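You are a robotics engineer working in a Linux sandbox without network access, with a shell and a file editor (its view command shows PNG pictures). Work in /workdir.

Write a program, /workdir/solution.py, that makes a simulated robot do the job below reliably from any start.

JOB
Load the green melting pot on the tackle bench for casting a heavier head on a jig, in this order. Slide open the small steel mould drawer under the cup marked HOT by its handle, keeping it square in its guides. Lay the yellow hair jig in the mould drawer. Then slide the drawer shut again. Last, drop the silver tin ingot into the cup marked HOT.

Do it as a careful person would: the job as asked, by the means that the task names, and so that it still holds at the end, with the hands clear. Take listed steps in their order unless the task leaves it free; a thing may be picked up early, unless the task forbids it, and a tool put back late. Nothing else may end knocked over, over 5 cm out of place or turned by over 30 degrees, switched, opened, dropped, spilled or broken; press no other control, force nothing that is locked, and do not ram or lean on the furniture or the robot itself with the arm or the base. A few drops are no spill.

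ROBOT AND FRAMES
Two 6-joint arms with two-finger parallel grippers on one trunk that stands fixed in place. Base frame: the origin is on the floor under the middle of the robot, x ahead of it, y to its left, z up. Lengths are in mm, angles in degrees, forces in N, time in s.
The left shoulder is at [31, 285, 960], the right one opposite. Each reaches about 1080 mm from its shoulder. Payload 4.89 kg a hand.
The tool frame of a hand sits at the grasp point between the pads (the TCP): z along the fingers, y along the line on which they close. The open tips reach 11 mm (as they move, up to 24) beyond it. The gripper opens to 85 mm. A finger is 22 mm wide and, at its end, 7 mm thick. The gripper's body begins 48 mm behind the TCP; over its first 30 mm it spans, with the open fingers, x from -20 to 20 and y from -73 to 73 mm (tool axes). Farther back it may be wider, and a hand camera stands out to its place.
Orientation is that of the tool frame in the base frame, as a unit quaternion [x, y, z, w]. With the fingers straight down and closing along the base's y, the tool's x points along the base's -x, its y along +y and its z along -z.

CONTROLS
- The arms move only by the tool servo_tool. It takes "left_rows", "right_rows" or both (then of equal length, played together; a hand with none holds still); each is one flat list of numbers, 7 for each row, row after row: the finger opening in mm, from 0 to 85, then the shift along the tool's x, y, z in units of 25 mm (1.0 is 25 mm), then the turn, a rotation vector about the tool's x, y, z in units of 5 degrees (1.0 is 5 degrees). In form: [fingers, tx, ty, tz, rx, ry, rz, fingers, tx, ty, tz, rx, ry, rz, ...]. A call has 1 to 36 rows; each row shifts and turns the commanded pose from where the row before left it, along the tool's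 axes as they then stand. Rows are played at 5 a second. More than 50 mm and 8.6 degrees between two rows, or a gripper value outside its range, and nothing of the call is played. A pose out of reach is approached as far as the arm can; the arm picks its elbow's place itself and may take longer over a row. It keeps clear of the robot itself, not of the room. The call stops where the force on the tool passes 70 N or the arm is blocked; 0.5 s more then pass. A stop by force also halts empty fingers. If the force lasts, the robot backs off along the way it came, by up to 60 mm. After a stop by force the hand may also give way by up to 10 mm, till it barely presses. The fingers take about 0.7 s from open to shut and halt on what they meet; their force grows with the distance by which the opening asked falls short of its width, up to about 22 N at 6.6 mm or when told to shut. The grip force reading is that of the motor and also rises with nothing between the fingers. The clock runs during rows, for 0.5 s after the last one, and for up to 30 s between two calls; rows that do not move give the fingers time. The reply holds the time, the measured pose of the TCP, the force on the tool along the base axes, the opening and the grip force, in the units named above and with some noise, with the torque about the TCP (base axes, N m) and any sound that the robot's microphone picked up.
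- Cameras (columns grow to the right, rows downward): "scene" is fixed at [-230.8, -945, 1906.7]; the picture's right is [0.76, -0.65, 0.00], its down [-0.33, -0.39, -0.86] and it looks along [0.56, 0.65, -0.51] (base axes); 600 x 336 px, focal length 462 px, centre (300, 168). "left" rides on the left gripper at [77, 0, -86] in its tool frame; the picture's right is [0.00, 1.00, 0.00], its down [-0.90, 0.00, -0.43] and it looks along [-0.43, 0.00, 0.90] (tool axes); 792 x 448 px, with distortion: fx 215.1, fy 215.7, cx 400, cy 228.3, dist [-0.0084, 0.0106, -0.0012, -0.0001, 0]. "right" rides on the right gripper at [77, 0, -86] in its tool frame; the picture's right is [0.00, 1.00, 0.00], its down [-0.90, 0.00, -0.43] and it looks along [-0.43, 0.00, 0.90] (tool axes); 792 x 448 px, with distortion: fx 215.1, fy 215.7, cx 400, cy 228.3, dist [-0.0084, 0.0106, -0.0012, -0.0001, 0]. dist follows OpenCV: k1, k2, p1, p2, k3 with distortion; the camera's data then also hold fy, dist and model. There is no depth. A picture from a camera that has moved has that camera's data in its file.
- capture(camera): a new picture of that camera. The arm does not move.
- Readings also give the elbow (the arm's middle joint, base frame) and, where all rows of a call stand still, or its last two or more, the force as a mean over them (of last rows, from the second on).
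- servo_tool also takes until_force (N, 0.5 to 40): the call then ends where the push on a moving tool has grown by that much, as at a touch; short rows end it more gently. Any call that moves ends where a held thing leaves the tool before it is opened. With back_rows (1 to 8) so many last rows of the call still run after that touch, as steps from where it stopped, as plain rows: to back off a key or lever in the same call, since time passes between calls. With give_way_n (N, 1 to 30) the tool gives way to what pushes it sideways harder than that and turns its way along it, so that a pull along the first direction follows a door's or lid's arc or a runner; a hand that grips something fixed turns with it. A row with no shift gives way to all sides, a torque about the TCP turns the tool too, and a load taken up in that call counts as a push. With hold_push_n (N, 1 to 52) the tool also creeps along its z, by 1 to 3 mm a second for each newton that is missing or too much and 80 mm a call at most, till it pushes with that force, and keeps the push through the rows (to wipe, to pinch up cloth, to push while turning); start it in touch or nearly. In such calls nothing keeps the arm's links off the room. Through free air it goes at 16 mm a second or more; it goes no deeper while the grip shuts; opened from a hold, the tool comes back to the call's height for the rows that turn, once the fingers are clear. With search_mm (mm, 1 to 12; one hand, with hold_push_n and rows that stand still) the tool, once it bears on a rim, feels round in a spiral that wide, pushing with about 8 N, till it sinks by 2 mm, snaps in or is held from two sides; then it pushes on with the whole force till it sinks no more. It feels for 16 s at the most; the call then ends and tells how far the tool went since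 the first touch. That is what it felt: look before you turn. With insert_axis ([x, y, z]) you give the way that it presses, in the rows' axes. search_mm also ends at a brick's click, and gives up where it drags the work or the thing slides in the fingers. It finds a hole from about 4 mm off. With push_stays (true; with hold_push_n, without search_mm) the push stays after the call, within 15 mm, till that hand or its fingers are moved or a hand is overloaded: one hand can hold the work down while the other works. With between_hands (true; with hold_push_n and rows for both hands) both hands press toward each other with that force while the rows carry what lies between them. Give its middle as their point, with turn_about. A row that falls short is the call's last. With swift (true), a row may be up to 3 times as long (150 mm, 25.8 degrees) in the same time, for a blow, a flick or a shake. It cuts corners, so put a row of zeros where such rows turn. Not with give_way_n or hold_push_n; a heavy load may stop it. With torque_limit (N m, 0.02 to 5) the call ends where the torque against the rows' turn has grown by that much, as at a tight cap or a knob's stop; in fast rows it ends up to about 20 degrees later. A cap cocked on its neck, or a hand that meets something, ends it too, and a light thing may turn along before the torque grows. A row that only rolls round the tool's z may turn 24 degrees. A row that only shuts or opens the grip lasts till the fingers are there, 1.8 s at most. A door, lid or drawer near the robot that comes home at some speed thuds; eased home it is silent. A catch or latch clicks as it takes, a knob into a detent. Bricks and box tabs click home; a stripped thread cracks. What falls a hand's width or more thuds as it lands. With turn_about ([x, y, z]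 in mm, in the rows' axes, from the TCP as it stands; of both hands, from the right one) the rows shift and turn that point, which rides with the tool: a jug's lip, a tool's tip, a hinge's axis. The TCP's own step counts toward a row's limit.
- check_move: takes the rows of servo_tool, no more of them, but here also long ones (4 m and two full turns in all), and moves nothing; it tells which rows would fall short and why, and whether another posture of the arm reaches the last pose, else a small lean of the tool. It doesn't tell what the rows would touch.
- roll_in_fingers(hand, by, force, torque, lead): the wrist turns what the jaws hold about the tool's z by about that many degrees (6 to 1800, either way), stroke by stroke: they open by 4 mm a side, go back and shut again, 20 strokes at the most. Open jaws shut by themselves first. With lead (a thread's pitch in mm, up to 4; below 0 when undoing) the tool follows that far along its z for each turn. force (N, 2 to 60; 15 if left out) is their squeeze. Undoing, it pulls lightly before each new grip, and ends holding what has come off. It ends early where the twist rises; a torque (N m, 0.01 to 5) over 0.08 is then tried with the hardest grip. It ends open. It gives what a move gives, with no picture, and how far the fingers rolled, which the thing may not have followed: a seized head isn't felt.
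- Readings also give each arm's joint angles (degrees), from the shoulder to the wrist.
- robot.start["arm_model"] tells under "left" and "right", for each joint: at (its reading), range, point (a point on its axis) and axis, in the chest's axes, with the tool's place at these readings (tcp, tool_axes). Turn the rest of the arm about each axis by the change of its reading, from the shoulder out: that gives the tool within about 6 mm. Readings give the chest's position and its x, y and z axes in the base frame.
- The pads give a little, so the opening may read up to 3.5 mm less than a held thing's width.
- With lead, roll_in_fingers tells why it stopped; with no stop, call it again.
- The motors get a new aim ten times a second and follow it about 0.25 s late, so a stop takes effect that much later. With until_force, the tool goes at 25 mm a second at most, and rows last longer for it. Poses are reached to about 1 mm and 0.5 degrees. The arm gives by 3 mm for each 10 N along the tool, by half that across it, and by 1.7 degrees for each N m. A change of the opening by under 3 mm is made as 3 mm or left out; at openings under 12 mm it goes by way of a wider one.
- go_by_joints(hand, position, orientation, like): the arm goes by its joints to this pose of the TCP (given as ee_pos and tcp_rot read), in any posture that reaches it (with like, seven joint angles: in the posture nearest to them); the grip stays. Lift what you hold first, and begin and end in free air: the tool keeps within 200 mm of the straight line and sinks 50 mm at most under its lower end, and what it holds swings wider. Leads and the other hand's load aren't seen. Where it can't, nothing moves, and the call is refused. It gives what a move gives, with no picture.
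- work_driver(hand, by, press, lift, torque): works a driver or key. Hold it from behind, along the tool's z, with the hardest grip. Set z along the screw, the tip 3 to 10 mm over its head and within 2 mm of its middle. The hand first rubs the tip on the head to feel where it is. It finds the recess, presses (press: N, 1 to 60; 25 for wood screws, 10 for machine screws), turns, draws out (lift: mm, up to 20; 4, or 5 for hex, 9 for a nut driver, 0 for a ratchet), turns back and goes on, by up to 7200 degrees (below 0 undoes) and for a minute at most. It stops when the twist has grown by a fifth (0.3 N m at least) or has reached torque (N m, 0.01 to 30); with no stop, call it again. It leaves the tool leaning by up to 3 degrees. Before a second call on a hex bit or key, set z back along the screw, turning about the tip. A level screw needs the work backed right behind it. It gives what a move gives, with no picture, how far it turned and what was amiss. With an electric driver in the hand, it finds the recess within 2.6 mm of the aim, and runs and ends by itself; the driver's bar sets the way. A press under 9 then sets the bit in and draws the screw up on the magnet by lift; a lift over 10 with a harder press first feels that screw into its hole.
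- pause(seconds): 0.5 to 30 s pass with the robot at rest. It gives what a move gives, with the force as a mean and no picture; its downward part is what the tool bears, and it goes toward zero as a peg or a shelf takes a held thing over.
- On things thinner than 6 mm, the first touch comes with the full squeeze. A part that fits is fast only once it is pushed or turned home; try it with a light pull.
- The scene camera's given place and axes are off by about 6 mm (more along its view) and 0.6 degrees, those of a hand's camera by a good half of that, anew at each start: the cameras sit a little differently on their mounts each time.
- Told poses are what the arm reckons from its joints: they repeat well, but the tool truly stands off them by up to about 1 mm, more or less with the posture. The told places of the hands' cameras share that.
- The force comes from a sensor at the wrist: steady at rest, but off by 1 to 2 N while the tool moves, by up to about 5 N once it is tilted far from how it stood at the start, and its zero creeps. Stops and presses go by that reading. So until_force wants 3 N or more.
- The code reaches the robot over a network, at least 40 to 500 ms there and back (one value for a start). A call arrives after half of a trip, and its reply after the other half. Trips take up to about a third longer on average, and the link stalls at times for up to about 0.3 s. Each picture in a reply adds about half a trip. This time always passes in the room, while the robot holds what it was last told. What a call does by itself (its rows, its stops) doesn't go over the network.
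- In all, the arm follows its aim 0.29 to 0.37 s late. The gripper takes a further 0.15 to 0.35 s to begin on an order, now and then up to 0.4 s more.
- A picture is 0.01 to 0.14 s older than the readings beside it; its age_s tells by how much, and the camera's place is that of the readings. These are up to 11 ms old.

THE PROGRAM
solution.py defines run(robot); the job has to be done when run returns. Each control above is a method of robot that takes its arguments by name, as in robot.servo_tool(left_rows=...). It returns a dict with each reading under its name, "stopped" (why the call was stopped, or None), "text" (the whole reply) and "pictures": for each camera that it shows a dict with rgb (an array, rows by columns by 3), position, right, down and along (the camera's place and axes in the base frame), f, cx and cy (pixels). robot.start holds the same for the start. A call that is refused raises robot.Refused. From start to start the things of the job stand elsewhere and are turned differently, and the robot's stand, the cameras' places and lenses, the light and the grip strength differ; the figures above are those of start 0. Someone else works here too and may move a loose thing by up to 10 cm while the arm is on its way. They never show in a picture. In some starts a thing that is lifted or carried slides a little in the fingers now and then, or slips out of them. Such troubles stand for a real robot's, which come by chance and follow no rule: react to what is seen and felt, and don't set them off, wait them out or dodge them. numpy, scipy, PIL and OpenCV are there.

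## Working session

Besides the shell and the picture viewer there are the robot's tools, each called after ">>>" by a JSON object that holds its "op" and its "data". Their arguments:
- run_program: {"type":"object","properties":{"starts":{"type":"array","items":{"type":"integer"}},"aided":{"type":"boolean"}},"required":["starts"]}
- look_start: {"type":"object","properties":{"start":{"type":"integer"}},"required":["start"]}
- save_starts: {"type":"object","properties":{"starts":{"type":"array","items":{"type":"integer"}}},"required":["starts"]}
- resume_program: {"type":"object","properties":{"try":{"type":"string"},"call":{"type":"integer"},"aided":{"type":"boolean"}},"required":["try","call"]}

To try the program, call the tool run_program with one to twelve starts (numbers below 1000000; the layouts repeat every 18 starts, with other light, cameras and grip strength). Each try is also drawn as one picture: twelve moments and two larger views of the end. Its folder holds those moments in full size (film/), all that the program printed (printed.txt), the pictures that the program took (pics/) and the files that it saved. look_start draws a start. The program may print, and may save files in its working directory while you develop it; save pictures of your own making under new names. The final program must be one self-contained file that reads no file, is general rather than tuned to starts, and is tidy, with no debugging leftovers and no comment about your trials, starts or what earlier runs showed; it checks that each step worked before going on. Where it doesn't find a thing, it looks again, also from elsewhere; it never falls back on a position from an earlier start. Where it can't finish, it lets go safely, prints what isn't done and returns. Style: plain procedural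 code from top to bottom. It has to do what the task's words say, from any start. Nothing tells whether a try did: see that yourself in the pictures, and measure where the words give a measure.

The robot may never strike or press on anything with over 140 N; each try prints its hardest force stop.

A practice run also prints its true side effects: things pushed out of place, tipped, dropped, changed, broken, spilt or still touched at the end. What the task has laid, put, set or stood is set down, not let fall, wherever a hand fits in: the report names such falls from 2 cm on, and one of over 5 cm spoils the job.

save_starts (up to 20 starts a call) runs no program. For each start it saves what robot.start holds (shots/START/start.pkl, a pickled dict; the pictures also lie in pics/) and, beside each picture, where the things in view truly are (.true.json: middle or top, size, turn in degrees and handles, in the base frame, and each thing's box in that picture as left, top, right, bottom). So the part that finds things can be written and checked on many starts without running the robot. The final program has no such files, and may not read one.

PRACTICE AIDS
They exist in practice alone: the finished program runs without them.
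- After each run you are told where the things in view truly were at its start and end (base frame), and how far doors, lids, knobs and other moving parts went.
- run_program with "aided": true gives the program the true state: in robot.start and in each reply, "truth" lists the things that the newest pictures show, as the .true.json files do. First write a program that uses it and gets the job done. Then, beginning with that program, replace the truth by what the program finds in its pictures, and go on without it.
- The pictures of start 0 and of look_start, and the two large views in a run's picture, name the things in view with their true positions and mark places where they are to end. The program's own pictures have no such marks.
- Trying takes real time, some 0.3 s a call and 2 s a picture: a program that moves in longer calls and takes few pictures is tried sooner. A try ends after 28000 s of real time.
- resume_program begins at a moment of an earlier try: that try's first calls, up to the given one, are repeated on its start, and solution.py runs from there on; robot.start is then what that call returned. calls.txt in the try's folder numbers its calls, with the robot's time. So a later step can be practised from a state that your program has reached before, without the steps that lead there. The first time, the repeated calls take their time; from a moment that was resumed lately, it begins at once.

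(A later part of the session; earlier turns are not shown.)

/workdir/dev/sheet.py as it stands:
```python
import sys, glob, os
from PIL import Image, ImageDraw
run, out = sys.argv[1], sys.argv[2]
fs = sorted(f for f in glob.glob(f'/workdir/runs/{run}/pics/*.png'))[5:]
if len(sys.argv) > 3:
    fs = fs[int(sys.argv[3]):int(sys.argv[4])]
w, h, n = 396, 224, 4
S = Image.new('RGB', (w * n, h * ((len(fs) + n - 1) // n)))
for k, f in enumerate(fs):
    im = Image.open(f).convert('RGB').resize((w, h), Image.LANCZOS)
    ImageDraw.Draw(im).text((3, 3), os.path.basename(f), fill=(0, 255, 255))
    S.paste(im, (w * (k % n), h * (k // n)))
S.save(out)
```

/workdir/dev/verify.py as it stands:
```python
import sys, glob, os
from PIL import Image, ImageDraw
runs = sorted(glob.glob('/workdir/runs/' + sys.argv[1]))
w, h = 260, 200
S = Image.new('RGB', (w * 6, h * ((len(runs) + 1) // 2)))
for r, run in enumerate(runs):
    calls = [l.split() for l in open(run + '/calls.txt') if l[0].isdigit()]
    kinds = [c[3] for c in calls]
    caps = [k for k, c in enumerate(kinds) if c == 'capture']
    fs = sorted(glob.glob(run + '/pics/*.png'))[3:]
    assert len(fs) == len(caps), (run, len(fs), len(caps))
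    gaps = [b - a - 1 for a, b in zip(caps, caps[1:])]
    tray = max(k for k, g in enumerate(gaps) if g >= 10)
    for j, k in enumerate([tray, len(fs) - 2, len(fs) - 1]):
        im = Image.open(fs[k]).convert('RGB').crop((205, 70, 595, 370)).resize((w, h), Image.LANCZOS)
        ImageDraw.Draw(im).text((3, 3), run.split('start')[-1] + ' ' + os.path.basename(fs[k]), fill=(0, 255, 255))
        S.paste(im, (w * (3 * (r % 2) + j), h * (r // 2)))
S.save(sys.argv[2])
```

View /tmp/v017.png

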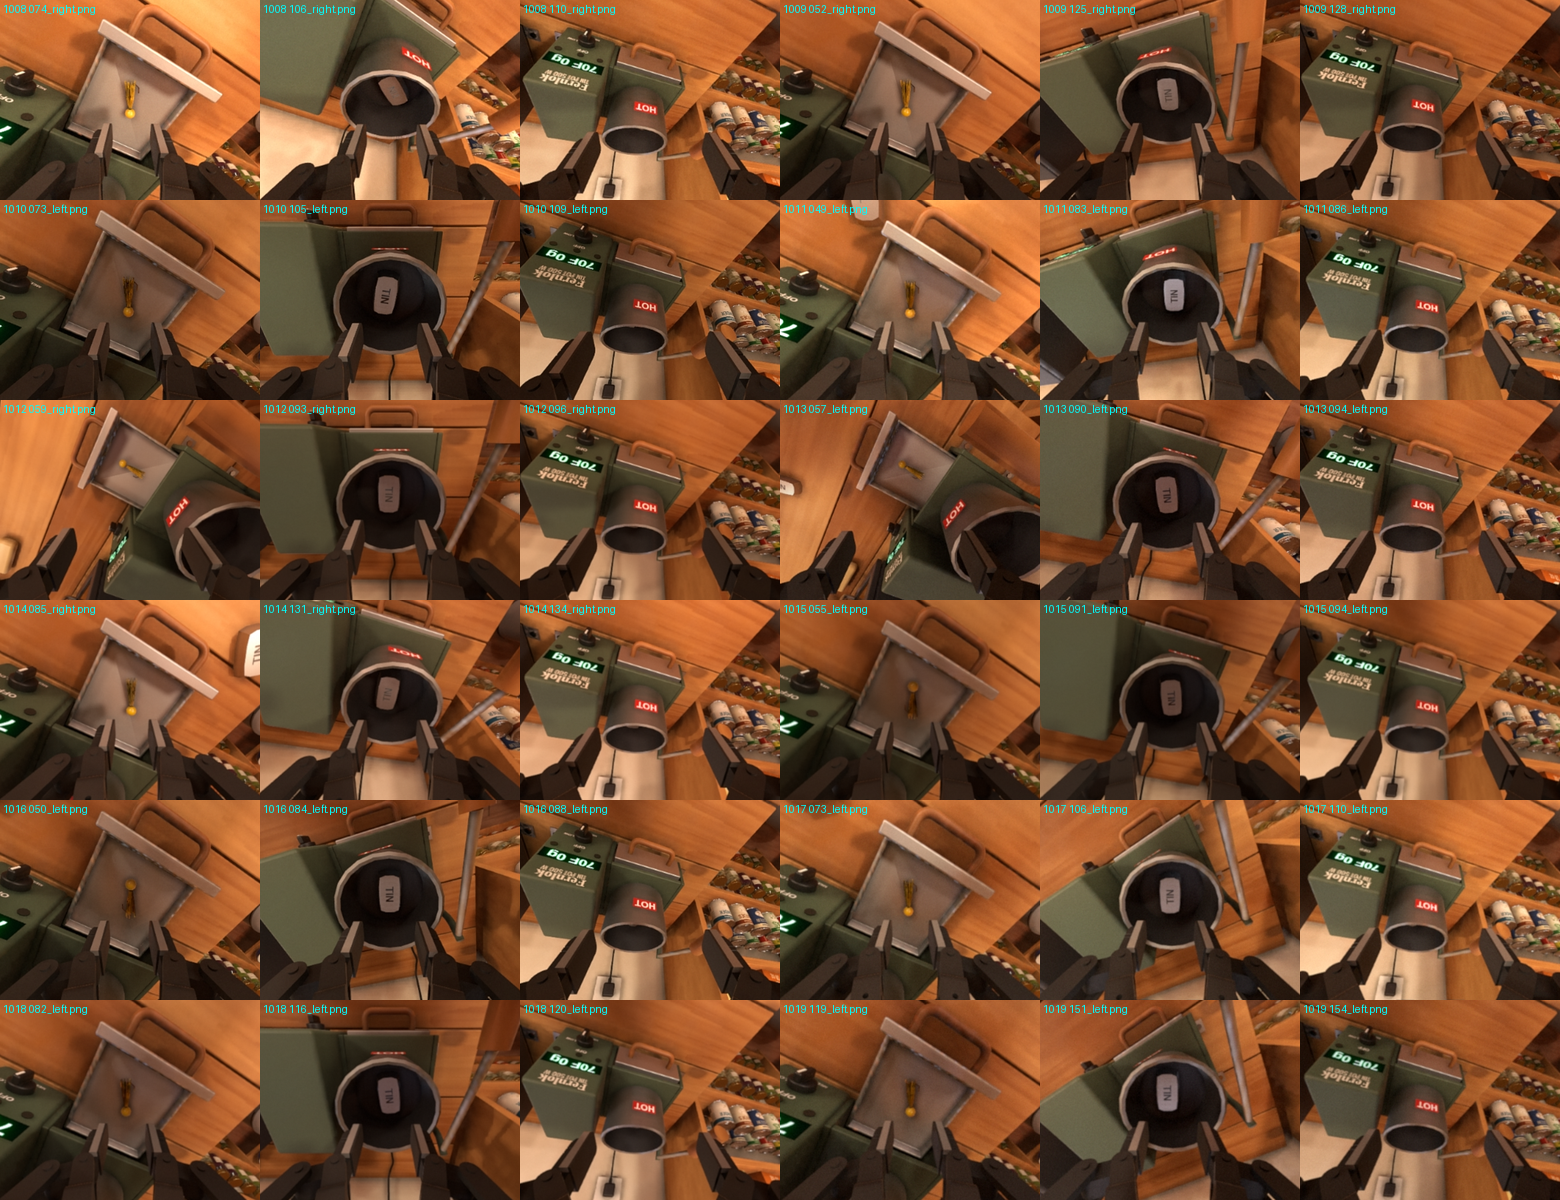

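>>> {"op": "run_program", "data": {"starts": [1020,1021,1022,1023,1024,1025,52706,314165,777782,90055,468107,650031], "aided": false}}

```text
start 1020: the program ran to its end; ended at 185 s after 86 calls; force stops 0; side effects: none; picture: runs/018_start1020/film.png
truly, at the start (base frame, mm): sinker mould slide middle [573.0, 0.0, 886.0], slid to 0.0 (shut 0.0, open 109.0); hair jig middle [270.0, -105.0, 867.0], turned -125.0 degrees; tin ingot middle [338.0, 84.0, 868.0], turned -156.0 degrees; melting pot middle [616.0, -45.0, 943.0], turned 90.0 degrees; pour lever middle [541.0, 75.0, 1056.0], turned to -0.0 degrees (shut 0.0, open 22.0); corn meal box middle [738.0, 314.0, 1105.0], turned -85.0 degrees; curing box door middle [538.0, -318.0, 955.0], turned to 0.0 degrees (shut 0.0, open 110.0); rolled oats box middle [733.0, 470.0, 1115.0], turned -102.0 degrees; melting pot dial middle [523.0, -120.0, 900.0], turned to 0.0 degrees (shut 0.0, open 200.0); corn meal box middle [850.0, 317.0, 1105.0], turned -104.0 degrees; leeches drawer middle [853.0, 133.0, 1361.0], slid to 0.0 (shut 0.0, open 93.0); midges drawer middle [853.0, 27.0, 1361.0], slid to 0.0 (shut 0.0, open 93.0); rolled oats box middle [849.0, 468.0, 1115.0], turned -77.0 degrees; curing start button middle [532.0, -445.0, 910.0], slid to -0.0 (shut 0.0, open 4.0)
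truly, at the end (base frame, mm): sinker mould slide middle [573.0, 0.0, 886.0], slid to 0.0 (shut 0.0, open 109.0); tin ingot middle [616.0, 0.0, 974.0], turned -169.0 degrees; melting pot middle [616.0, -45.0, 943.0], turned 90.0 degrees; wooden lure blank middle [348.0, -409.0, 871.0], turned -90.0 degrees; curing box door middle [538.0, -318.0, 955.0], turned to 0.0 degrees (shut 0.0, open 110.0); pot of red paint middle [348.0, -559.0, 885.0], turned -90.0 degrees; curing start button middle [532.0, -445.0, 910.0], slid to -0.0 (shut 0.0, open 4.0)
truly, parts that move: sinker mould slide slides from 0 (shut) to 109 (open) mm: 0 at the start, 0 to 108.8 on the way, 0 at the end; pour lever turns from 0 (shut) to 22 (open) degrees: -0 at the start, -0 to -0 on the way, -0 at the end; curing box door turns from 0 (shut) to 110 (open) degrees: 0 at the start, 0 to 0 on the way, 0 at the end; melting pot dial turns from 0 (shut) to 200 (open) degrees: 0 at the start, 0 to 0 on the way, 0 at the end; leeches drawer slides from 0 (shut) to 93 (open) mm: 0 at the start, 0 to 0 on the way, 0 at the end; midges drawer slides from 0 (shut) to 93 (open) mm: 0 at the start, 0 to 0 on the way, 0 at the end; curing start button slides from 0 (shut) to 4 (open) mm: -0 at the start, -0 to -0 on the way, -0 at the end; pike plugs drawer slides from 0 (shut) to 296 (open) mm: 0 at the start, 0 to 0 on the way, 0 at the end
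The jig slipped out of the fingers.
Done: the jig lies in the shut drawer and the ingot in the cup.

start 1021: the program ran to its end; ended at 211 s after 93 calls; force stops 0; side effects: none; picture: runs/018_start1021/film.png
truly, at the start (base frame, mm): sinker mould slide middle [673.0, 100.0, 886.0], slid to 0.0 (shut 0.0, open 109.0); hair jig middle [423.0, -19.0, 867.0], turned 65.0 degrees; tin ingot middle [599.0, 153.0, 868.0], turned 127.0 degrees; melting pot middle [715.0, 55.0, 943.0], turned 90.0 degrees; pour lever middle [641.0, 175.0, 1056.0], turned to -0.0 degrees (shut 0.0, open 22.0); curing box door middle [638.0, -218.0, 955.0], turned to 0.0 degrees (shut 0.0, open 110.0); melting pot dial middle [623.0, -20.0, 900.0], turned to 0.0 degrees (shut 0.0, open 200.0); wooden lure blank middle [448.0, -305.0, 871.0], turned -90.0 degrees; corn meal box middle [838.0, 414.0, 1105.0], turned -85.0 degrees; canning jar middle [835.0, 485.0, 1361.0], turned -95.0 degrees; curing start button middle [632.0, -345.0, 910.0], slid to -0.0 (shut 0.0, open 4.0); lid middle [835.0, 485.0, 1419.0], turned -95.0 degrees
truly, at the end (base frame, mm): sinker mould slide middle [673.0, 100.0, 886.0], slid to 0.0 (shut 0.0, open 109.0); melting pot middle [715.0, 55.0, 943.0], turned 90.0 degrees; pot of red paint middle [448.0, -455.0, 885.0], turned -90.0 degrees
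truly, parts that move: sinker mould slide slides from 0 (shut) to 109 (open) mm: 0 at the start, 0 to 108.8 on the way, 0 at the end; pour lever turns from 0 (shut) to 22 (open) degrees: -0 at the start, -0 to -0 on the way, -0 at the end; curing box door turns from 0 (shut) to 110 (open) degrees: 0 at the start, 0 to 0 on the way, 0 at the end; melting pot dial turns from 0 (shut) to 200 (open) degrees: 0 at the start, 0 to 0 on the way, 0 at the end; curing start button slides from 0 (shut) to 4 (open) mm: -0 at the start, -0 to -0 on the way, -0 at the end; midges drawer slides from 0 (shut) to 93 (open) mm: 0 at the start, 0 to 0 on the way, 0 at the end; leeches drawer slides from 0 (shut) to 93 (open) mm: 0 at the start, 0 to 0 on the way, 0 at the end; pike plugs drawer slides from 0 (shut) to 296 (open) mm: 0 at the start, 0 to 0 on the way, 0 at the end
Done: the jig lies in the shut drawer and the ingot in the cup.

start 1022: the program ran to its end; ended at 189 s after 86 calls; force stops 0; side effects: none; picture: runs/018_start1022/film.png
truly, at the start (base frame, mm): sinker mould slide middle [673.0, 100.0, 886.0], slid to 0.0 (shut 0.0, open 109.0); hair jig middle [559.0, 47.0, 867.0], turned 2.0 degrees; tin ingot middle [493.0, -30.0, 868.0], turned -13.0 degrees; melting pot middle [716.0, 55.0, 943.0], turned 90.0 degrees; pour lever middle [641.0, 174.0, 1056.0], turned to -0.0 degrees (shut 0.0, open 22.0); curing box door middle [637.0, -218.0, 955.0], turned to 0.0 degrees (shut 0.0, open 110.0); melting pot dial middle [623.0, -20.0, 900.0], turned to 0.0 degrees (shut 0.0, open 200.0); wooden lure blank middle [403.0, -260.0, 871.0], turned -90.0 degrees; corn meal box middle [838.0, 414.0, 1105.0], turned -85.0 degrees;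 canning jar middle [835.0, 485.0, 1361.0], turned -95.0 degrees; curing start button middle [632.0, -345.0, 910.0], slid to -0.0 (shut 0.0, open 4.0)
truly, at the end (base frame, mm): sinker mould slide middle [673.0, 100.0, 886.0], slid to 0.0 (shut 0.0, open 109.0); tin ingot middle [714.0, 96.0, 974.0], turned -4.0 degrees; melting pot middle [716.0, 55.0, 943.0], turned 90.0 degrees; pot of red paint middle [403.0, -410.0, 885.0], turned -90.0 degrees
truly, parts that move: sinker mould slide slides from 0 (shut) to 109 (open) mm: 0 at the start, 0 to 108.8 on the way, 0 at the end; pour lever turns from 0 (shut) to 22 (open) degrees: -0 at the start, -0 to -0 on the way, -0 at the end; curing box door turns from 0 (shut) to 110 (open) degrees: 0 at the start, 0 to 0 on the way, 0 at the end; melting pot dial turns from 0 (shut) to 200 (open) degrees: 0 at the start, 0 to 0 on the way, 0 at the end; curing start button slides from 0 (shut) to 4 (open) mm: -0 at the start, -0 to -0 on the way, -0 at the end; midges drawer slides from 0 (shut) to 93 (open) mm: 0 at the start, 0 to 0 on the way, 0 at the end; leeches drawer slides from 0 (shut) to 93 (open) mm: 0 at the start, 0 to 0 on the way, 0 at the end
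Done: the jig lies in the shut drawer and the ingot in the cup.

start 1023: the program ran to its end; ended at 167 s after 72 calls; force stops 0; side effects: none; picture: runs/018_start1023/film.png
truly, at the start (base frame, mm): sinker mould slide middle [973.0, 100.0, 886.0], slid to 0.0 (shut 0.0, open 109.0); hair jig middle [716.0, -73.0, 867.0], turned 12.0 degrees; tin ingot middle [724.0, 204.0, 868.0], turned -22.0 degrees; melting pot middle [1016.0, 55.0, 943.0], turned 90.0 degrees
truly, at the end (base frame, mm): sinker mould slide middle [973.0, 100.0, 886.0], slid to 0.0 (shut 0.0, open 109.0); tin ingot middle [1020.0, 98.0, 974.0], turned -19.0 degrees; melting pot middle [1016.0, 55.0, 943.0], turned 90.0 degrees
truly, parts that move: sinker mould slide slides from 0 (shut) to 109 (open) mm: 0 at the start, 0 to 108.8 on the way, 0 at the end; pour lever turns from 0 (shut) to 22 (open) degrees: -0 at the start, -0 to -0 on the way, -0 at the end; melting pot dial turns from 0 (shut) to 200 (open) degrees: -0 at the start, -0 to -0 on the way, -0 at the end; curing box door turns from 0 (shut) to 110 (open) degrees: 0 at the start, 0 to 0 on the way, 0 at the end; midges drawer slides from 0 (shut) to 93 (open) mm: 0 at the start, 0 to 0 on the way, 0 at the end; leeches drawer slides from 0 (shut) to 93 (open) mm: 0 at the start, 0 to 0 on the way, 0 at the end; pike plugs drawer slides from 0 (shut) to 296 (open) mm: 0 at the start, 0 to 0 on the way, 0 at the end; curing start button slides from 0 (shut) to 4 (open) mm: -0 at the start, -0 to -0 on the way, -0 at the end
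Done: the jig lies in the shut drawer and the ingot in the cup.

start 1024: the program ran to its end; ended at 187 s after 86 calls; force stops 0; side effects: none; picture: runs/018_start1024/film.png
truly, at the start (base frame, mm): sinker mould slide middle [823.0, 50.0, 886.0], slid to 0.0 (shut 0.0, open 109.0); hair jig middle [692.0, -63.0, 867.0], turned -36.0 degrees; sinker mould slide inside top [853.0, 50.0, 875.0], turned -90.0 degrees; tin ingot middle [745.0, 116.0, 868.0], turned -168.0 degrees; melting pot middle [866.0, 5.0, 943.0], turned 90.0 degrees
truly, at the end (base frame, mm): sinker mould slide middle [823.0, 50.0, 886.0], slid to 0.0 (shut 0.0, open 109.0); tin ingot middle [872.0, 51.0, 974.0], turned 177.0 degrees; melting pot middle [866.0, 5.0, 943.0], turned 90.0 degrees
truly, parts that move: sinker mould slide slides from 0 (shut) to 109 (open) mm: 0 at the start, 0 to 108.8 on the way, 0 at the end; pour lever turns from 0 (shut) to 22 (open) degrees: -0 at the start, -0 to -0 on the way, -0 at the end; melting pot dial turns from 0 (shut) to 200 (open) degrees: 0 at the start, 0 to 0 on the way, 0 at the end; curing box door turns from 0 (shut) to 110 (open) degrees: 0 at the start, 0 to 0 on the way, 0 at the end; curing start button slides from 0 (shut) to 4 (open) mm: -0 at the start, -0 to -0 on the way, -0 at the end; midges drawer slides from 0 (shut) to 93 (open) mm: 0 at the start, 0 to 0 on the way, 0 at the end; leeches drawer slides from 0 (shut) to 93 (open) mm: 0 at the start, 0 to 0 on the way, 0 at the end; pike plugs drawer slides from 0 (shut) to 296 (open) mm: 0 at the start, 0 to 0 on the way, 0 at the end
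Done: the jig lies in the shut drawer and the ingot in the cup.

start 1025: the program ran to its end; ended at 210 s after 91 calls; force stops 0; side effects: none; picture: runs/018_start1025/film.png
truly, at the start (base frame, mm): sinker mould slide middle [873.0, 0.0, 886.0], slid to 0.0 (shut 0.0, open 109.0); hair jig middle [710.0, 62.0, 867.0], turned 56.0 degrees; sinker mould slide inside top [903.0, 0.0, 875.0], turned -90.0 degrees; tin ingot middle [620.0, -67.0, 868.0], turned 70.0 degrees; melting pot middle [916.0, -45.0, 943.0], turned 90.0 degrees
truly, at the end (base frame, mm): sinker mould slide middle [873.0, 0.0, 886.0], slid to 0.0 (shut 0.0, open 109.0); hair jig middle [899.0, 0.0, 882.0], turned 30.0 degrees; tin ingot middle [924.0, -6.0, 974.0], turned 42.0 degrees; melting pot middle [916.0, -45.0, 943.0], turned 90.0 degrees
truly, parts that move: sinker mould slide slides from 0 (shut) to 109 (open) mm: 0 at the start, 0 to 108.8 on the way, 0 at the end; pour lever turns from 0 (shut) to 22 (open) degrees: -0 at the start, -0 to -0 on the way, -0 at the end; melting pot dial turns from 0 (shut) to 200 (open) degrees: -0 at the start, -0 to -0 on the way, -0 at the end; curing box door turns from 0 (shut) to 110 (open) degrees: 0 at the start, 0 to 0 on the way, 0 at the end; curing start button slides from 0 (shut) to 4 (open) mm: -0 at the start, -0 to -0 on the way, -0 at the end; midges drawer slides from 0 (shut) to 93 (open) mm: 0 at the start, 0 to 0 on the way, 0 at the end; pike plugs drawer slides from 0 (shut) to 296 (open) mm: 0 at the start, 0 to 0 on the way, 0 at the end; bass plugs drawer slides from 0 (shut) to 296 (open) mm: 0 at the start, 0 to 0 on the way, 0 at the end
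Done: the jig lies in the shut drawer and the ingot in the cup.

start 52706: the program ran to its end; ended at 204 s after 89 calls; force stops 0; side effects: none; picture: runs/018_start52706/film.png
truly, at the start (base frame, mm): sinker mould slide middle [623.0, 100.0, 886.0], slid to 0.0 (shut 0.0, open 109.0); hair jig middle [402.0, 64.0, 867.0], turned 72.0 degrees; tin ingot middle [396.0, 250.0, 868.0], turned 130.0 degrees; melting pot middle [666.0, 55.0, 943.0], turned 90.0 degrees; pour lever middle [591.0, 174.0, 1056.0], turned to -0.0 degrees (shut 0.0, open 22.0); canning jar middle [785.0, 485.0, 1361.0], turned -95.0 degrees; corn meal box middle [788.0, 414.0, 1105.0], turned -85.0 degrees; curing box door middle [587.0, -218.0, 955.0], turned to 0.0 degrees (shut 0.0, open 110.0); rolled oats box middle [783.0, 569.0, 1115.0], turned -102.0 degrees; wooden lure blank middle [398.0, -200.0, 871.0], turned -90.0 degrees; melting pot dial middle [573.0, -20.0, 900.0], turned to -0.0 degrees (shut 0.0, open 200.0)
truly, at the end (base frame, mm): sinker mould slide middle [623.0, 100.0, 886.0], slid to 0.0 (shut 0.0, open 109.0); tin ingot middle [669.0, 104.0, 974.0], turned -1.0 degrees; melting pot middle [666.0, 55.0, 943.0], turned 90.0 degrees; pot of red paint middle [398.0, -350.0, 885.0], turned -90.0 degrees
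truly, parts that move: sinker mould slide slides from 0 (shut) to 109 (open) mm: 0 at the start, 0 to 108.8 on the way, 0 at the end; pour lever turns from 0 (shut) to 22 (open) degrees: -0 at the start, -0 to -0 on the way, -0 at the end; curing box door turns from 0 (shut) to 110 (open) degrees: 0 at the start, 0 to 0 on the way, 0 at the end; melting pot dial turns from 0 (shut) to 200 (open) degrees: -0 at the start, -0 to -0 on the way, -0 at the end; midges drawer slides from 0 (shut) to 93 (open) mm: 0 at the start, 0 to 0 on the way, 0 at the end; leeches drawer slides from 0 (shut) to 93 (open) mm: 0 at the start, 0 to 0 on the way, 0 at the end; pike plugs drawer slides from 0 (shut) to 296 (open) mm: 0 at the start, 0 to 0 on the way, 0 at the end; curing start button slides from 0 (shut) to 4 (open) mm: -0 at the start, -0 to -0 on the way, -0 at the end
Done: the jig lies in the shut drawer and the ingot in the cup.

start 314165: the program ran to its end; ended at 154 s after 70 calls; force stops 0; side effects: none; picture: runs/018_start314165/film.png
truly, at the start (base frame, mm): sinker mould slide middle [723.0, 100.0, 886.0], slid to 0.0 (shut 0.0, open 109.0); hair jig middle [503.0, -170.0, 867.0], turned -86.0 degrees; tin ingot middle [504.0, -17.0, 868.0], turned -54.0 degrees; melting pot middle [765.0, 55.0, 943.0], turned 90.0 degrees; curing box door middle [688.0, -218.0, 955.0], turned to 0.0 degrees (shut 0.0, open 110.0); wooden lure blank middle [592.0, -260.0, 871.0], turned -90.0 degrees; pour lever middle [691.0, 175.0, 1056.0], turned to -0.0 degrees (shut 0.0, open 22.0); melting pot dial middle [673.0, -20.0, 900.0], turned to 0.0 degrees (shut 0.0, open 200.0)
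truly, at the end (base frame, mm): sinker mould slide middle [723.0, 100.0, 886.0], slid to 0.0 (shut 0.0, open 109.0); tin ingot middle [771.0, 102.0, 974.0], turned -33.0 degrees; melting pot middle [765.0, 55.0, 943.0], turned 90.0 degrees
truly, parts that move: sinker mould slide slides from 0 (shut) to 109 (open) mm: 0 at the start, 0 to 108.8 on the way, 0 at the end; curing box door turns from 0 (shut) to 110 (open) degrees: 0 at the start, 0 to 0 on the way, 0 at the end; pour lever turns from 0 (shut) to 22 (open) degrees: -0 at the start, -0 to -0 on the way, -0 at the end; melting pot dial turns from 0 (shut) to 200 (open) degrees: 0 at the start, 0 to 0 on the way, 0 at the end; midges drawer slides from 0 (shut) to 93 (open) mm: 0 at the start, 0 to 0 on the way, 0 at the end; leeches drawer slides from 0 (shut) to 93 (open) mm: 0 at the start, 0 to 0 on the way, 0 at the end; curing start button slides from 0 (shut) to 4 (open) mm: -0 at the start, -0 to -0 on the way, -0 at the end; hone switch turns from 0 (shut) to 48 (open) degrees: -0 at the start, -0 to -0 on the way, -0 at the end
Done: the jig lies in the shut drawer and the ingot in the cup.

start 777782: the program ran to its end; ended at 212 s after 103 calls; force stops 0; side effects: none; picture: runs/018_start777782/film.png
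truly, at the start (base frame, mm): sinker mould slide middle [623.0, 100.0, 886.0], slid to 0.0 (shut 0.0, open 109.0); hair jig middle [402.0, 64.0, 867.0], turned 72.0 degrees; tin ingot middle [396.0, 250.0, 868.0], turned 130.0 degrees; melting pot middle [665.0, 55.0, 943.0], turned 90.0 degrees; pour lever middle [591.0, 175.0, 1056.0], turned to -0.0 degrees (shut 0.0, open 22.0); curing box door middle [588.0, -218.0, 955.0], turned to 0.0 degrees (shut 0.0, open 110.0); wooden lure blank middle [398.0, -200.0, 871.0], turned -90.0 degrees; melting pot dial middle [573.0, -20.0, 900.0], turned to 0.0 degrees (shut 0.0, open 200.0); pot of red paint middle [398.0, -350.0, 885.0], turned -90.0 degrees
truly, at the end (base frame, mm): sinker mould slide middle [623.0, 100.0, 886.0], slid to 0.0 (shut 0.0, open 109.0); melting pot middle [665.0, 55.0, 943.0], turned 90.0 degrees; pot of red paint middle [398.0, -350.0, 885.0], turned -90.0 degrees
truly, parts that move: sinker mould slide slides from 0 (shut) to 109 (open) mm: 0 at the start, 0 to 108.8 on the way, 0 at the end; pour lever turns from 0 (shut) to 22 (open) degrees: -0 at the start, -0 to -0 on the way, -0 at the end; curing box door turns from 0 (shut) to 110 (open) degrees: 0 at the start, 0 to 0 on the way, 0 at the end; melting pot dial turns from 0 (shut) to 200 (open) degrees: 0 at the start, 0 to 0 on the way, 0 at the end; midges drawer slides from 0 (shut) to 93 (open) mm: 0 at the start, 0 to 0 on the way, 0 at the end; curing start button slides from 0 (shut) to 4 (open) mm: -0 at the start, -0 to -0 on the way, -0 at the end; leeches drawer slides from 0 (shut) to 93 (open) mm: 0 at the start, 0 to 0 on the way, 0 at the end; pike plugs drawer slides from 0 (shut) to 296 (open) mm: 0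 at the start, 0 to 0 on the way, 0 at the end
The ingot slipped out of the fingers.
Done: the jig lies in the shut drawer and the ingot in the cup.

start 90055: the program ran to its end; ended at 200 s after 93 calls; force stops 0; side effects: none; picture: runs/018_start90055/film.png
truly, at the start (base frame, mm): sinker mould slide middle [758.0, 51.0, 886.0], slid to 0.0 (shut 0.0, open 109.0); hair jig middle [646.0, -175.0, 867.0], turned 22.0 degrees; tin ingot middle [698.0, 138.0, 868.0], turned -156.0 degrees; melting pot middle [821.0, 50.0, 943.0], turned 135.0 degrees; canning jar middle [601.0, 438.0, 1361.0], turned -50.0 degrees; canning jar middle [535.0, 507.0, 1361.0], turned -39.0 degrees; pour lever middle [684.0, 82.0, 1056.0], turned to -0.0 degrees (shut 0.0, open 22.0); corn meal box middle [653.0, 390.0, 1105.0], turned -40.0 degrees; rolled oats box middle [540.0, 497.0, 1115.0], turned -57.0 degrees
truly, at the end (base frame, mm): sinker mould slide middle [758.0, 51.0, 886.0], slid to 0.0 (shut 0.0, open 109.0); hair jig middle [776.0, 68.0, 882.0], turned 75.0 degrees; tin ingot middle [791.0, 81.0, 974.0], turned -175.0 degrees; melting pot middle [821.0, 50.0, 943.0], turned 135.0 degrees; canning jar middle [466.0, 575.0, 1361.0], turned -44.0 degrees; canning jar middle [396.0, 640.0, 1361.0], turned -50.0 degrees; canning jar middle [535.0, 507.0, 1361.0], turned -39.0 degrees; saltine crackers box middle [432.0, 605.0, 1120.0], turned -38.0 degrees; rolled oats box middle [540.0, 497.0, 1115.0], turned -57.0 degrees; canning jar middle [601.0, 438.0, 1361.0], turned -50.0 degrees; fish batter box middle [327.0, 712.0, 1100.0], turned -57.0 degrees; saltine crackers box middle [518.0, 689.0, 1120.0], turned -32.0 degrees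; rolled oats box middle [623.0, 577.0, 1115.0], turned -32.0 degrees; corn meal box middle [653.0, 390.0, 1105.0], turned -40.0 degrees; fish batter box middle [407.0, 792.0, 1100.0], turned -47.0 degrees; pancake mix box middle [223.0, 819.0, 1115.0], turned -41.0 degrees
truly, parts that move: sinker mould slide slides from 0 (shut) to 109 (open) mm: 0 at the start, 0 to 108.8 on the way, 0 at the end; pour lever turns from 0 (shut) to 22 (open) degrees: -0 at the start, -0 to -0 on the way, -0 at the end; melting pot dial turns from 0 (shut) to 200 (open) degrees: 0 at the start, 0 to 0 on the way, 0 at the end; curing box door turns from 0 (shut) to 110 (open) degrees: 0 at the start, 0 to 0 on the way, 0 at the end; pike plugs drawer slides from 0 (shut) to 296 (open) mm: 0 at the start, 0 to 0 on the way, 0 at the end; curing start button slides from 0 (shut) to 4 (open) mm: -0 at the start, -0 to -0 on the way, -0 at the end; midges drawer slides from 0 (shut) to 93 (open) mm: 0 at the start, 0 to 0 on the way, 0 at the end
Done: the jig lies in the shut drawer and the ingot in the cup.

start 468107: the program ran to its end; ended at 175 s after 85 calls; force stops 0; side effects: none; picture: runs/018_start468107/film.png
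truly, at the start (base frame, mm): sinker mould slide middle [873.0, 0.0, 886.0], slid to 0.0 (shut 0.0, open 109.0); hair jig middle [710.0, 62.0, 867.0], turned 56.0 degrees; tin ingot middle [620.0, -67.0, 868.0], turned 70.0 degrees; melting pot middle [916.0, -45.0, 943.0], turned 90.0 degrees
truly, at the end (base frame, mm): sinker mould slide middle [873.0, 0.0, 886.0], slid to 0.0 (shut 0.0, open 109.0); hair jig middle [899.0, -2.0, 882.0], turned 30.0 degrees; tin ingot middle [918.0, 6.0, 974.0], turned 45.0 degrees; melting pot middle [916.0, -45.0, 943.0], turned 90.0 degrees
truly, parts that move: sinker mould slide slides from 0 (shut) to 109 (open) mm: 0 at the start, 0 to 108.8 on the way, 0 at the end; pour lever turns from 0 (shut) to 22 (open) degrees: -0 at the start, -0 to -0 on the way, -0 at the end; melting pot dial turns from 0 (shut) to 200 (open) degrees: 0 at the start, 0 to 0 on the way, 0 at the end; curing box door turns from 0 (shut) to 110 (open) degrees: 0 at the start, 0 to 0 on the way, 0 at the end; curing start button slides from 0 (shut) to 4 (open) mm: -0 at the start, -0 to -0 on the way, -0 at the end; pike plugs drawer slides from 0 (shut) to 296 (open) mm: 0 at the start, 0 to 0 on the way, 0 at the end; bass plugs drawer slides from 0 (shut) to 296 (open) mm: 0 at the start, 0 to 0 on the way, 0 at the end; ice spoons drawer slides from 0 (shut) to 296 (open) mm: 0 at the start, 0 to 0 on the way, 0 at the end
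Done: the jig lies in the shut drawer and the ingot in the cup.

start 650031: the program ran to its end; ended at 172 s after 73 calls; force stops 0; side effects: none; picture: runs/018_start650031/film.png
truly, at the start (base frame, mm): sinker mould slide middle [973.0, 100.0, 886.0], slid to 0.0 (shut 0.0, open 109.0); hair jig middle [716.0, -73.0, 867.0], turned 12.0 degrees; tin ingot middle [724.0, 204.0, 868.0], turned -22.0 degrees; melting pot middle [1016.0, 55.0, 943.0], turned 90.0 degrees
truly, at the end (base frame, mm): sinker mould slide middle [973.0, 100.0, 886.0], slid to 0.0 (shut 0.0, open 109.0); tin ingot middle [1019.0, 91.0, 974.0], turned -11.0 degrees; melting pot middle [1016.0, 55.0, 943.0], turned 90.0 degrees
truly, parts that move: sinker mould slide slides from 0 (shut) to 109 (open) mm: 0 at the start, 0 to 108.8 on the way, 0 at the end; pour lever turns from 0 (shut) to 22 (open) degrees: -0 at the start, -0 to -0 on the way, -0 at the end; melting pot dial turns from 0 (shut) to 200 (open) degrees: 0 at the start, 0 to 0 on the way, 0 at the end; curing box door turns from 0 (shut) to 110 (open) degrees: 0 at the start, 0 to 0 on the way, 0 at the end; midges drawer slides from 0 (shut) to 93 (open) mm: 0 at the start, 0 to 0 on the way, 0 at the end; leeches drawer slides from 0 (shut) to 93 (open) mm: 0 at the start, 0 to 0 on the way, 0 at the end; pike plugs drawer slides from 0 (shut) to 296 (open) mm: 0 at the start, 0 to 0 on the way, 0 at the end; curing start button slides from 0 (shut) to 4 (open) mm: -0 at the start, -0 to -0 on the way, -0 at the end
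Done: the jig lies in the shut drawer and the ingot in the cup.
```

```bash
cd /workdir && python3 dev/verify.py '018_*' /tmp/v018.png; md5sum solution.py runs/01[78]_*/solution.py | awk '{print $1}' | sort | uniq -c; cat runs/01[78]_*/printed.txt | sort | uniq -c; grep -l slipped runs/01[78]_*/printed.txt
```

```text
     25 df25894de76410e89471df84e9ae8f8f
     24 Done: the jig lies in the shut drawer and the ingot in the cup.
      3 The ingot slipped out of the fingers.
      2 The jig slipped out of the fingers.
runs/017_start1009/printed.txt
runs/017_start1014/printed.txt
runs/018_start1020/printed.txt
runs/018_start777782/printed.txt
```

View /tmp/v018.png

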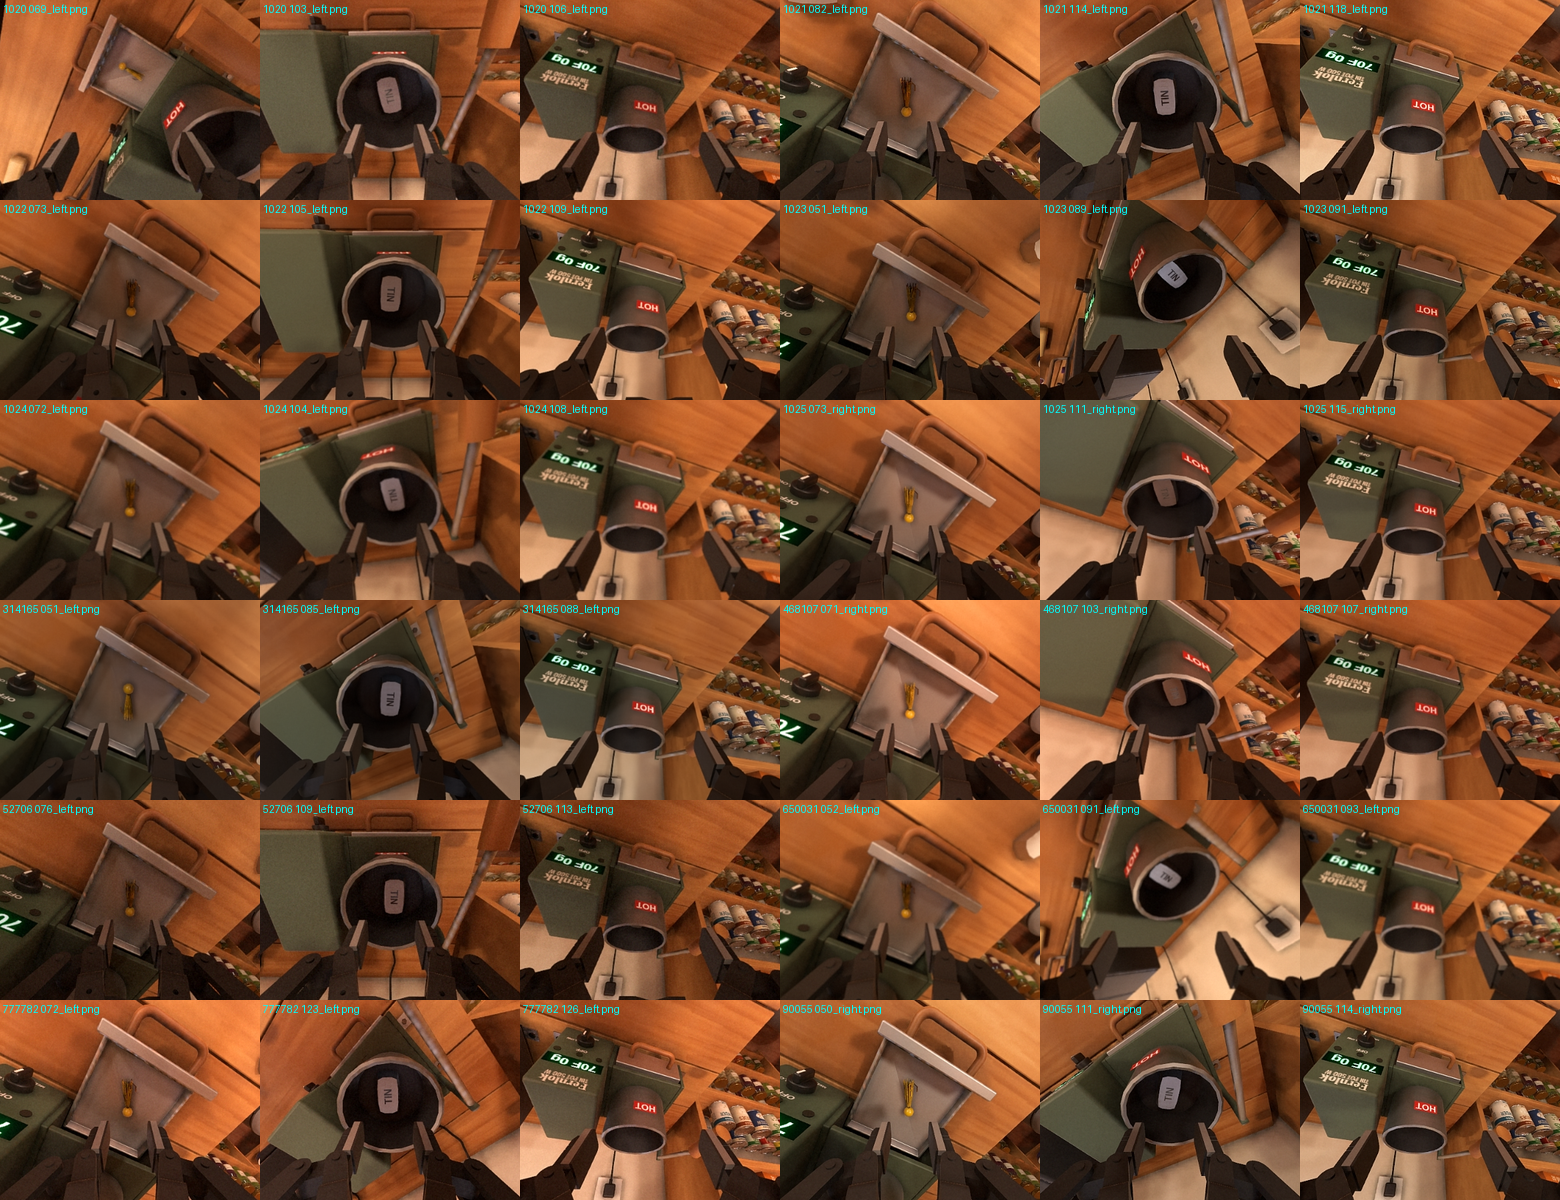

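```bash
cd /workdir && python3 - <<'EOF'
import glob
for run in sorted(glob.glob('/workdir/runs/018_*')):
    calls = [l.split() for l in open(run + '/calls.txt') if l[0].isdigit()]
    caps = [k for k, c in enumerate(calls) if c[3] == 'capture']
    print(run.split('start')[-1], [b - a - 1 for a, b in zip(caps, caps[1:])])
EOF
python3 dev/sheet.py 018_start90055 /tmp/s90055.png 6 18
```

```text
1020 [0, 2, 1, 1, 11, 2, 2, 5, 2, 2, 9, 2, 10, 3, 2, 8, 2]
1021 [0, 2, 1, 1, 2, 2, 3, 9, 2, 11, 2, 2, 9, 10, 3, 2, 7, 2]
1022 [0, 2, 1, 1, 2, 2, 9, 10, 3, 2, 10, 11, 2, 2, 7, 2]
1023 [0, 2, 1, 1, 10, 3, 2, 9, 10, 2, 3, 7, 2, 1]
1024 [0, 2, 1, 1, 2, 2, 9, 12, 2, 2, 9, 11, 2, 2, 7, 2]
1025 [0, 2, 1, 1, 2, 3, 9, 10, 2, 2, 9, 10, 2, 2, 2, 2, 7, 2]
314165 [0, 2, 1, 1, 10, 3, 2, 10, 11, 2, 2, 7, 2]
468107 [0, 2, 1, 1, 2, 2, 9, 10, 3, 2, 9, 11, 2, 2, 7, 2]
52706 [0, 2, 1, 1, 1, 2, 2, 9, 11, 2, 3, 9, 10, 3, 2, 8, 2]
650031 [0, 2, 1, 1, 10, 3, 2, 9, 10, 3, 2, 7, 3, 1]
777782 [0, 2, 1, 1, 1, 2, 2, 9, 10, 2, 3, 9, 10, 3, 2, 5, 2, 0, 2, 2, 7, 2]
90055 [0, 2, 1, 1, 11, 2, 2, 9, 10, 2, 3, 3, 9, 2, 2, 2, 7, 2]
```

View /tmp/s90055.png

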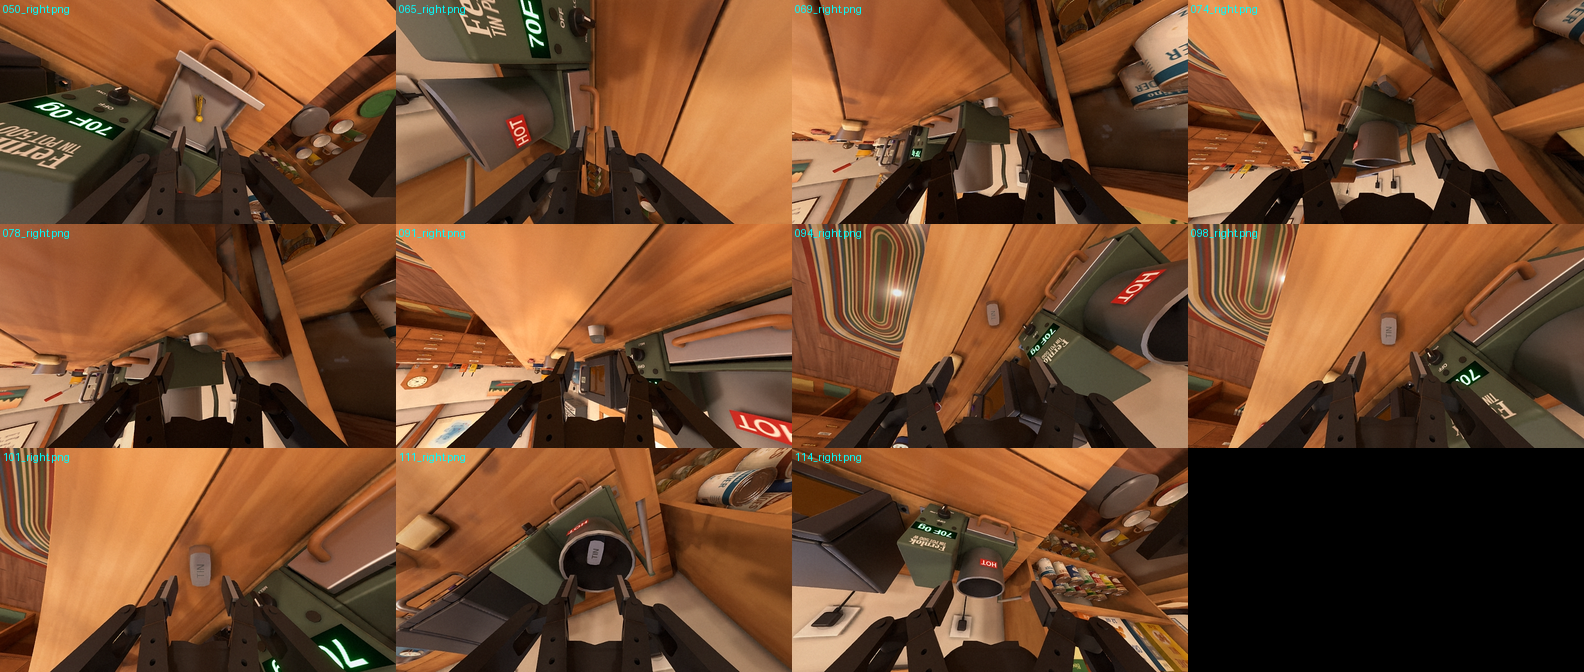

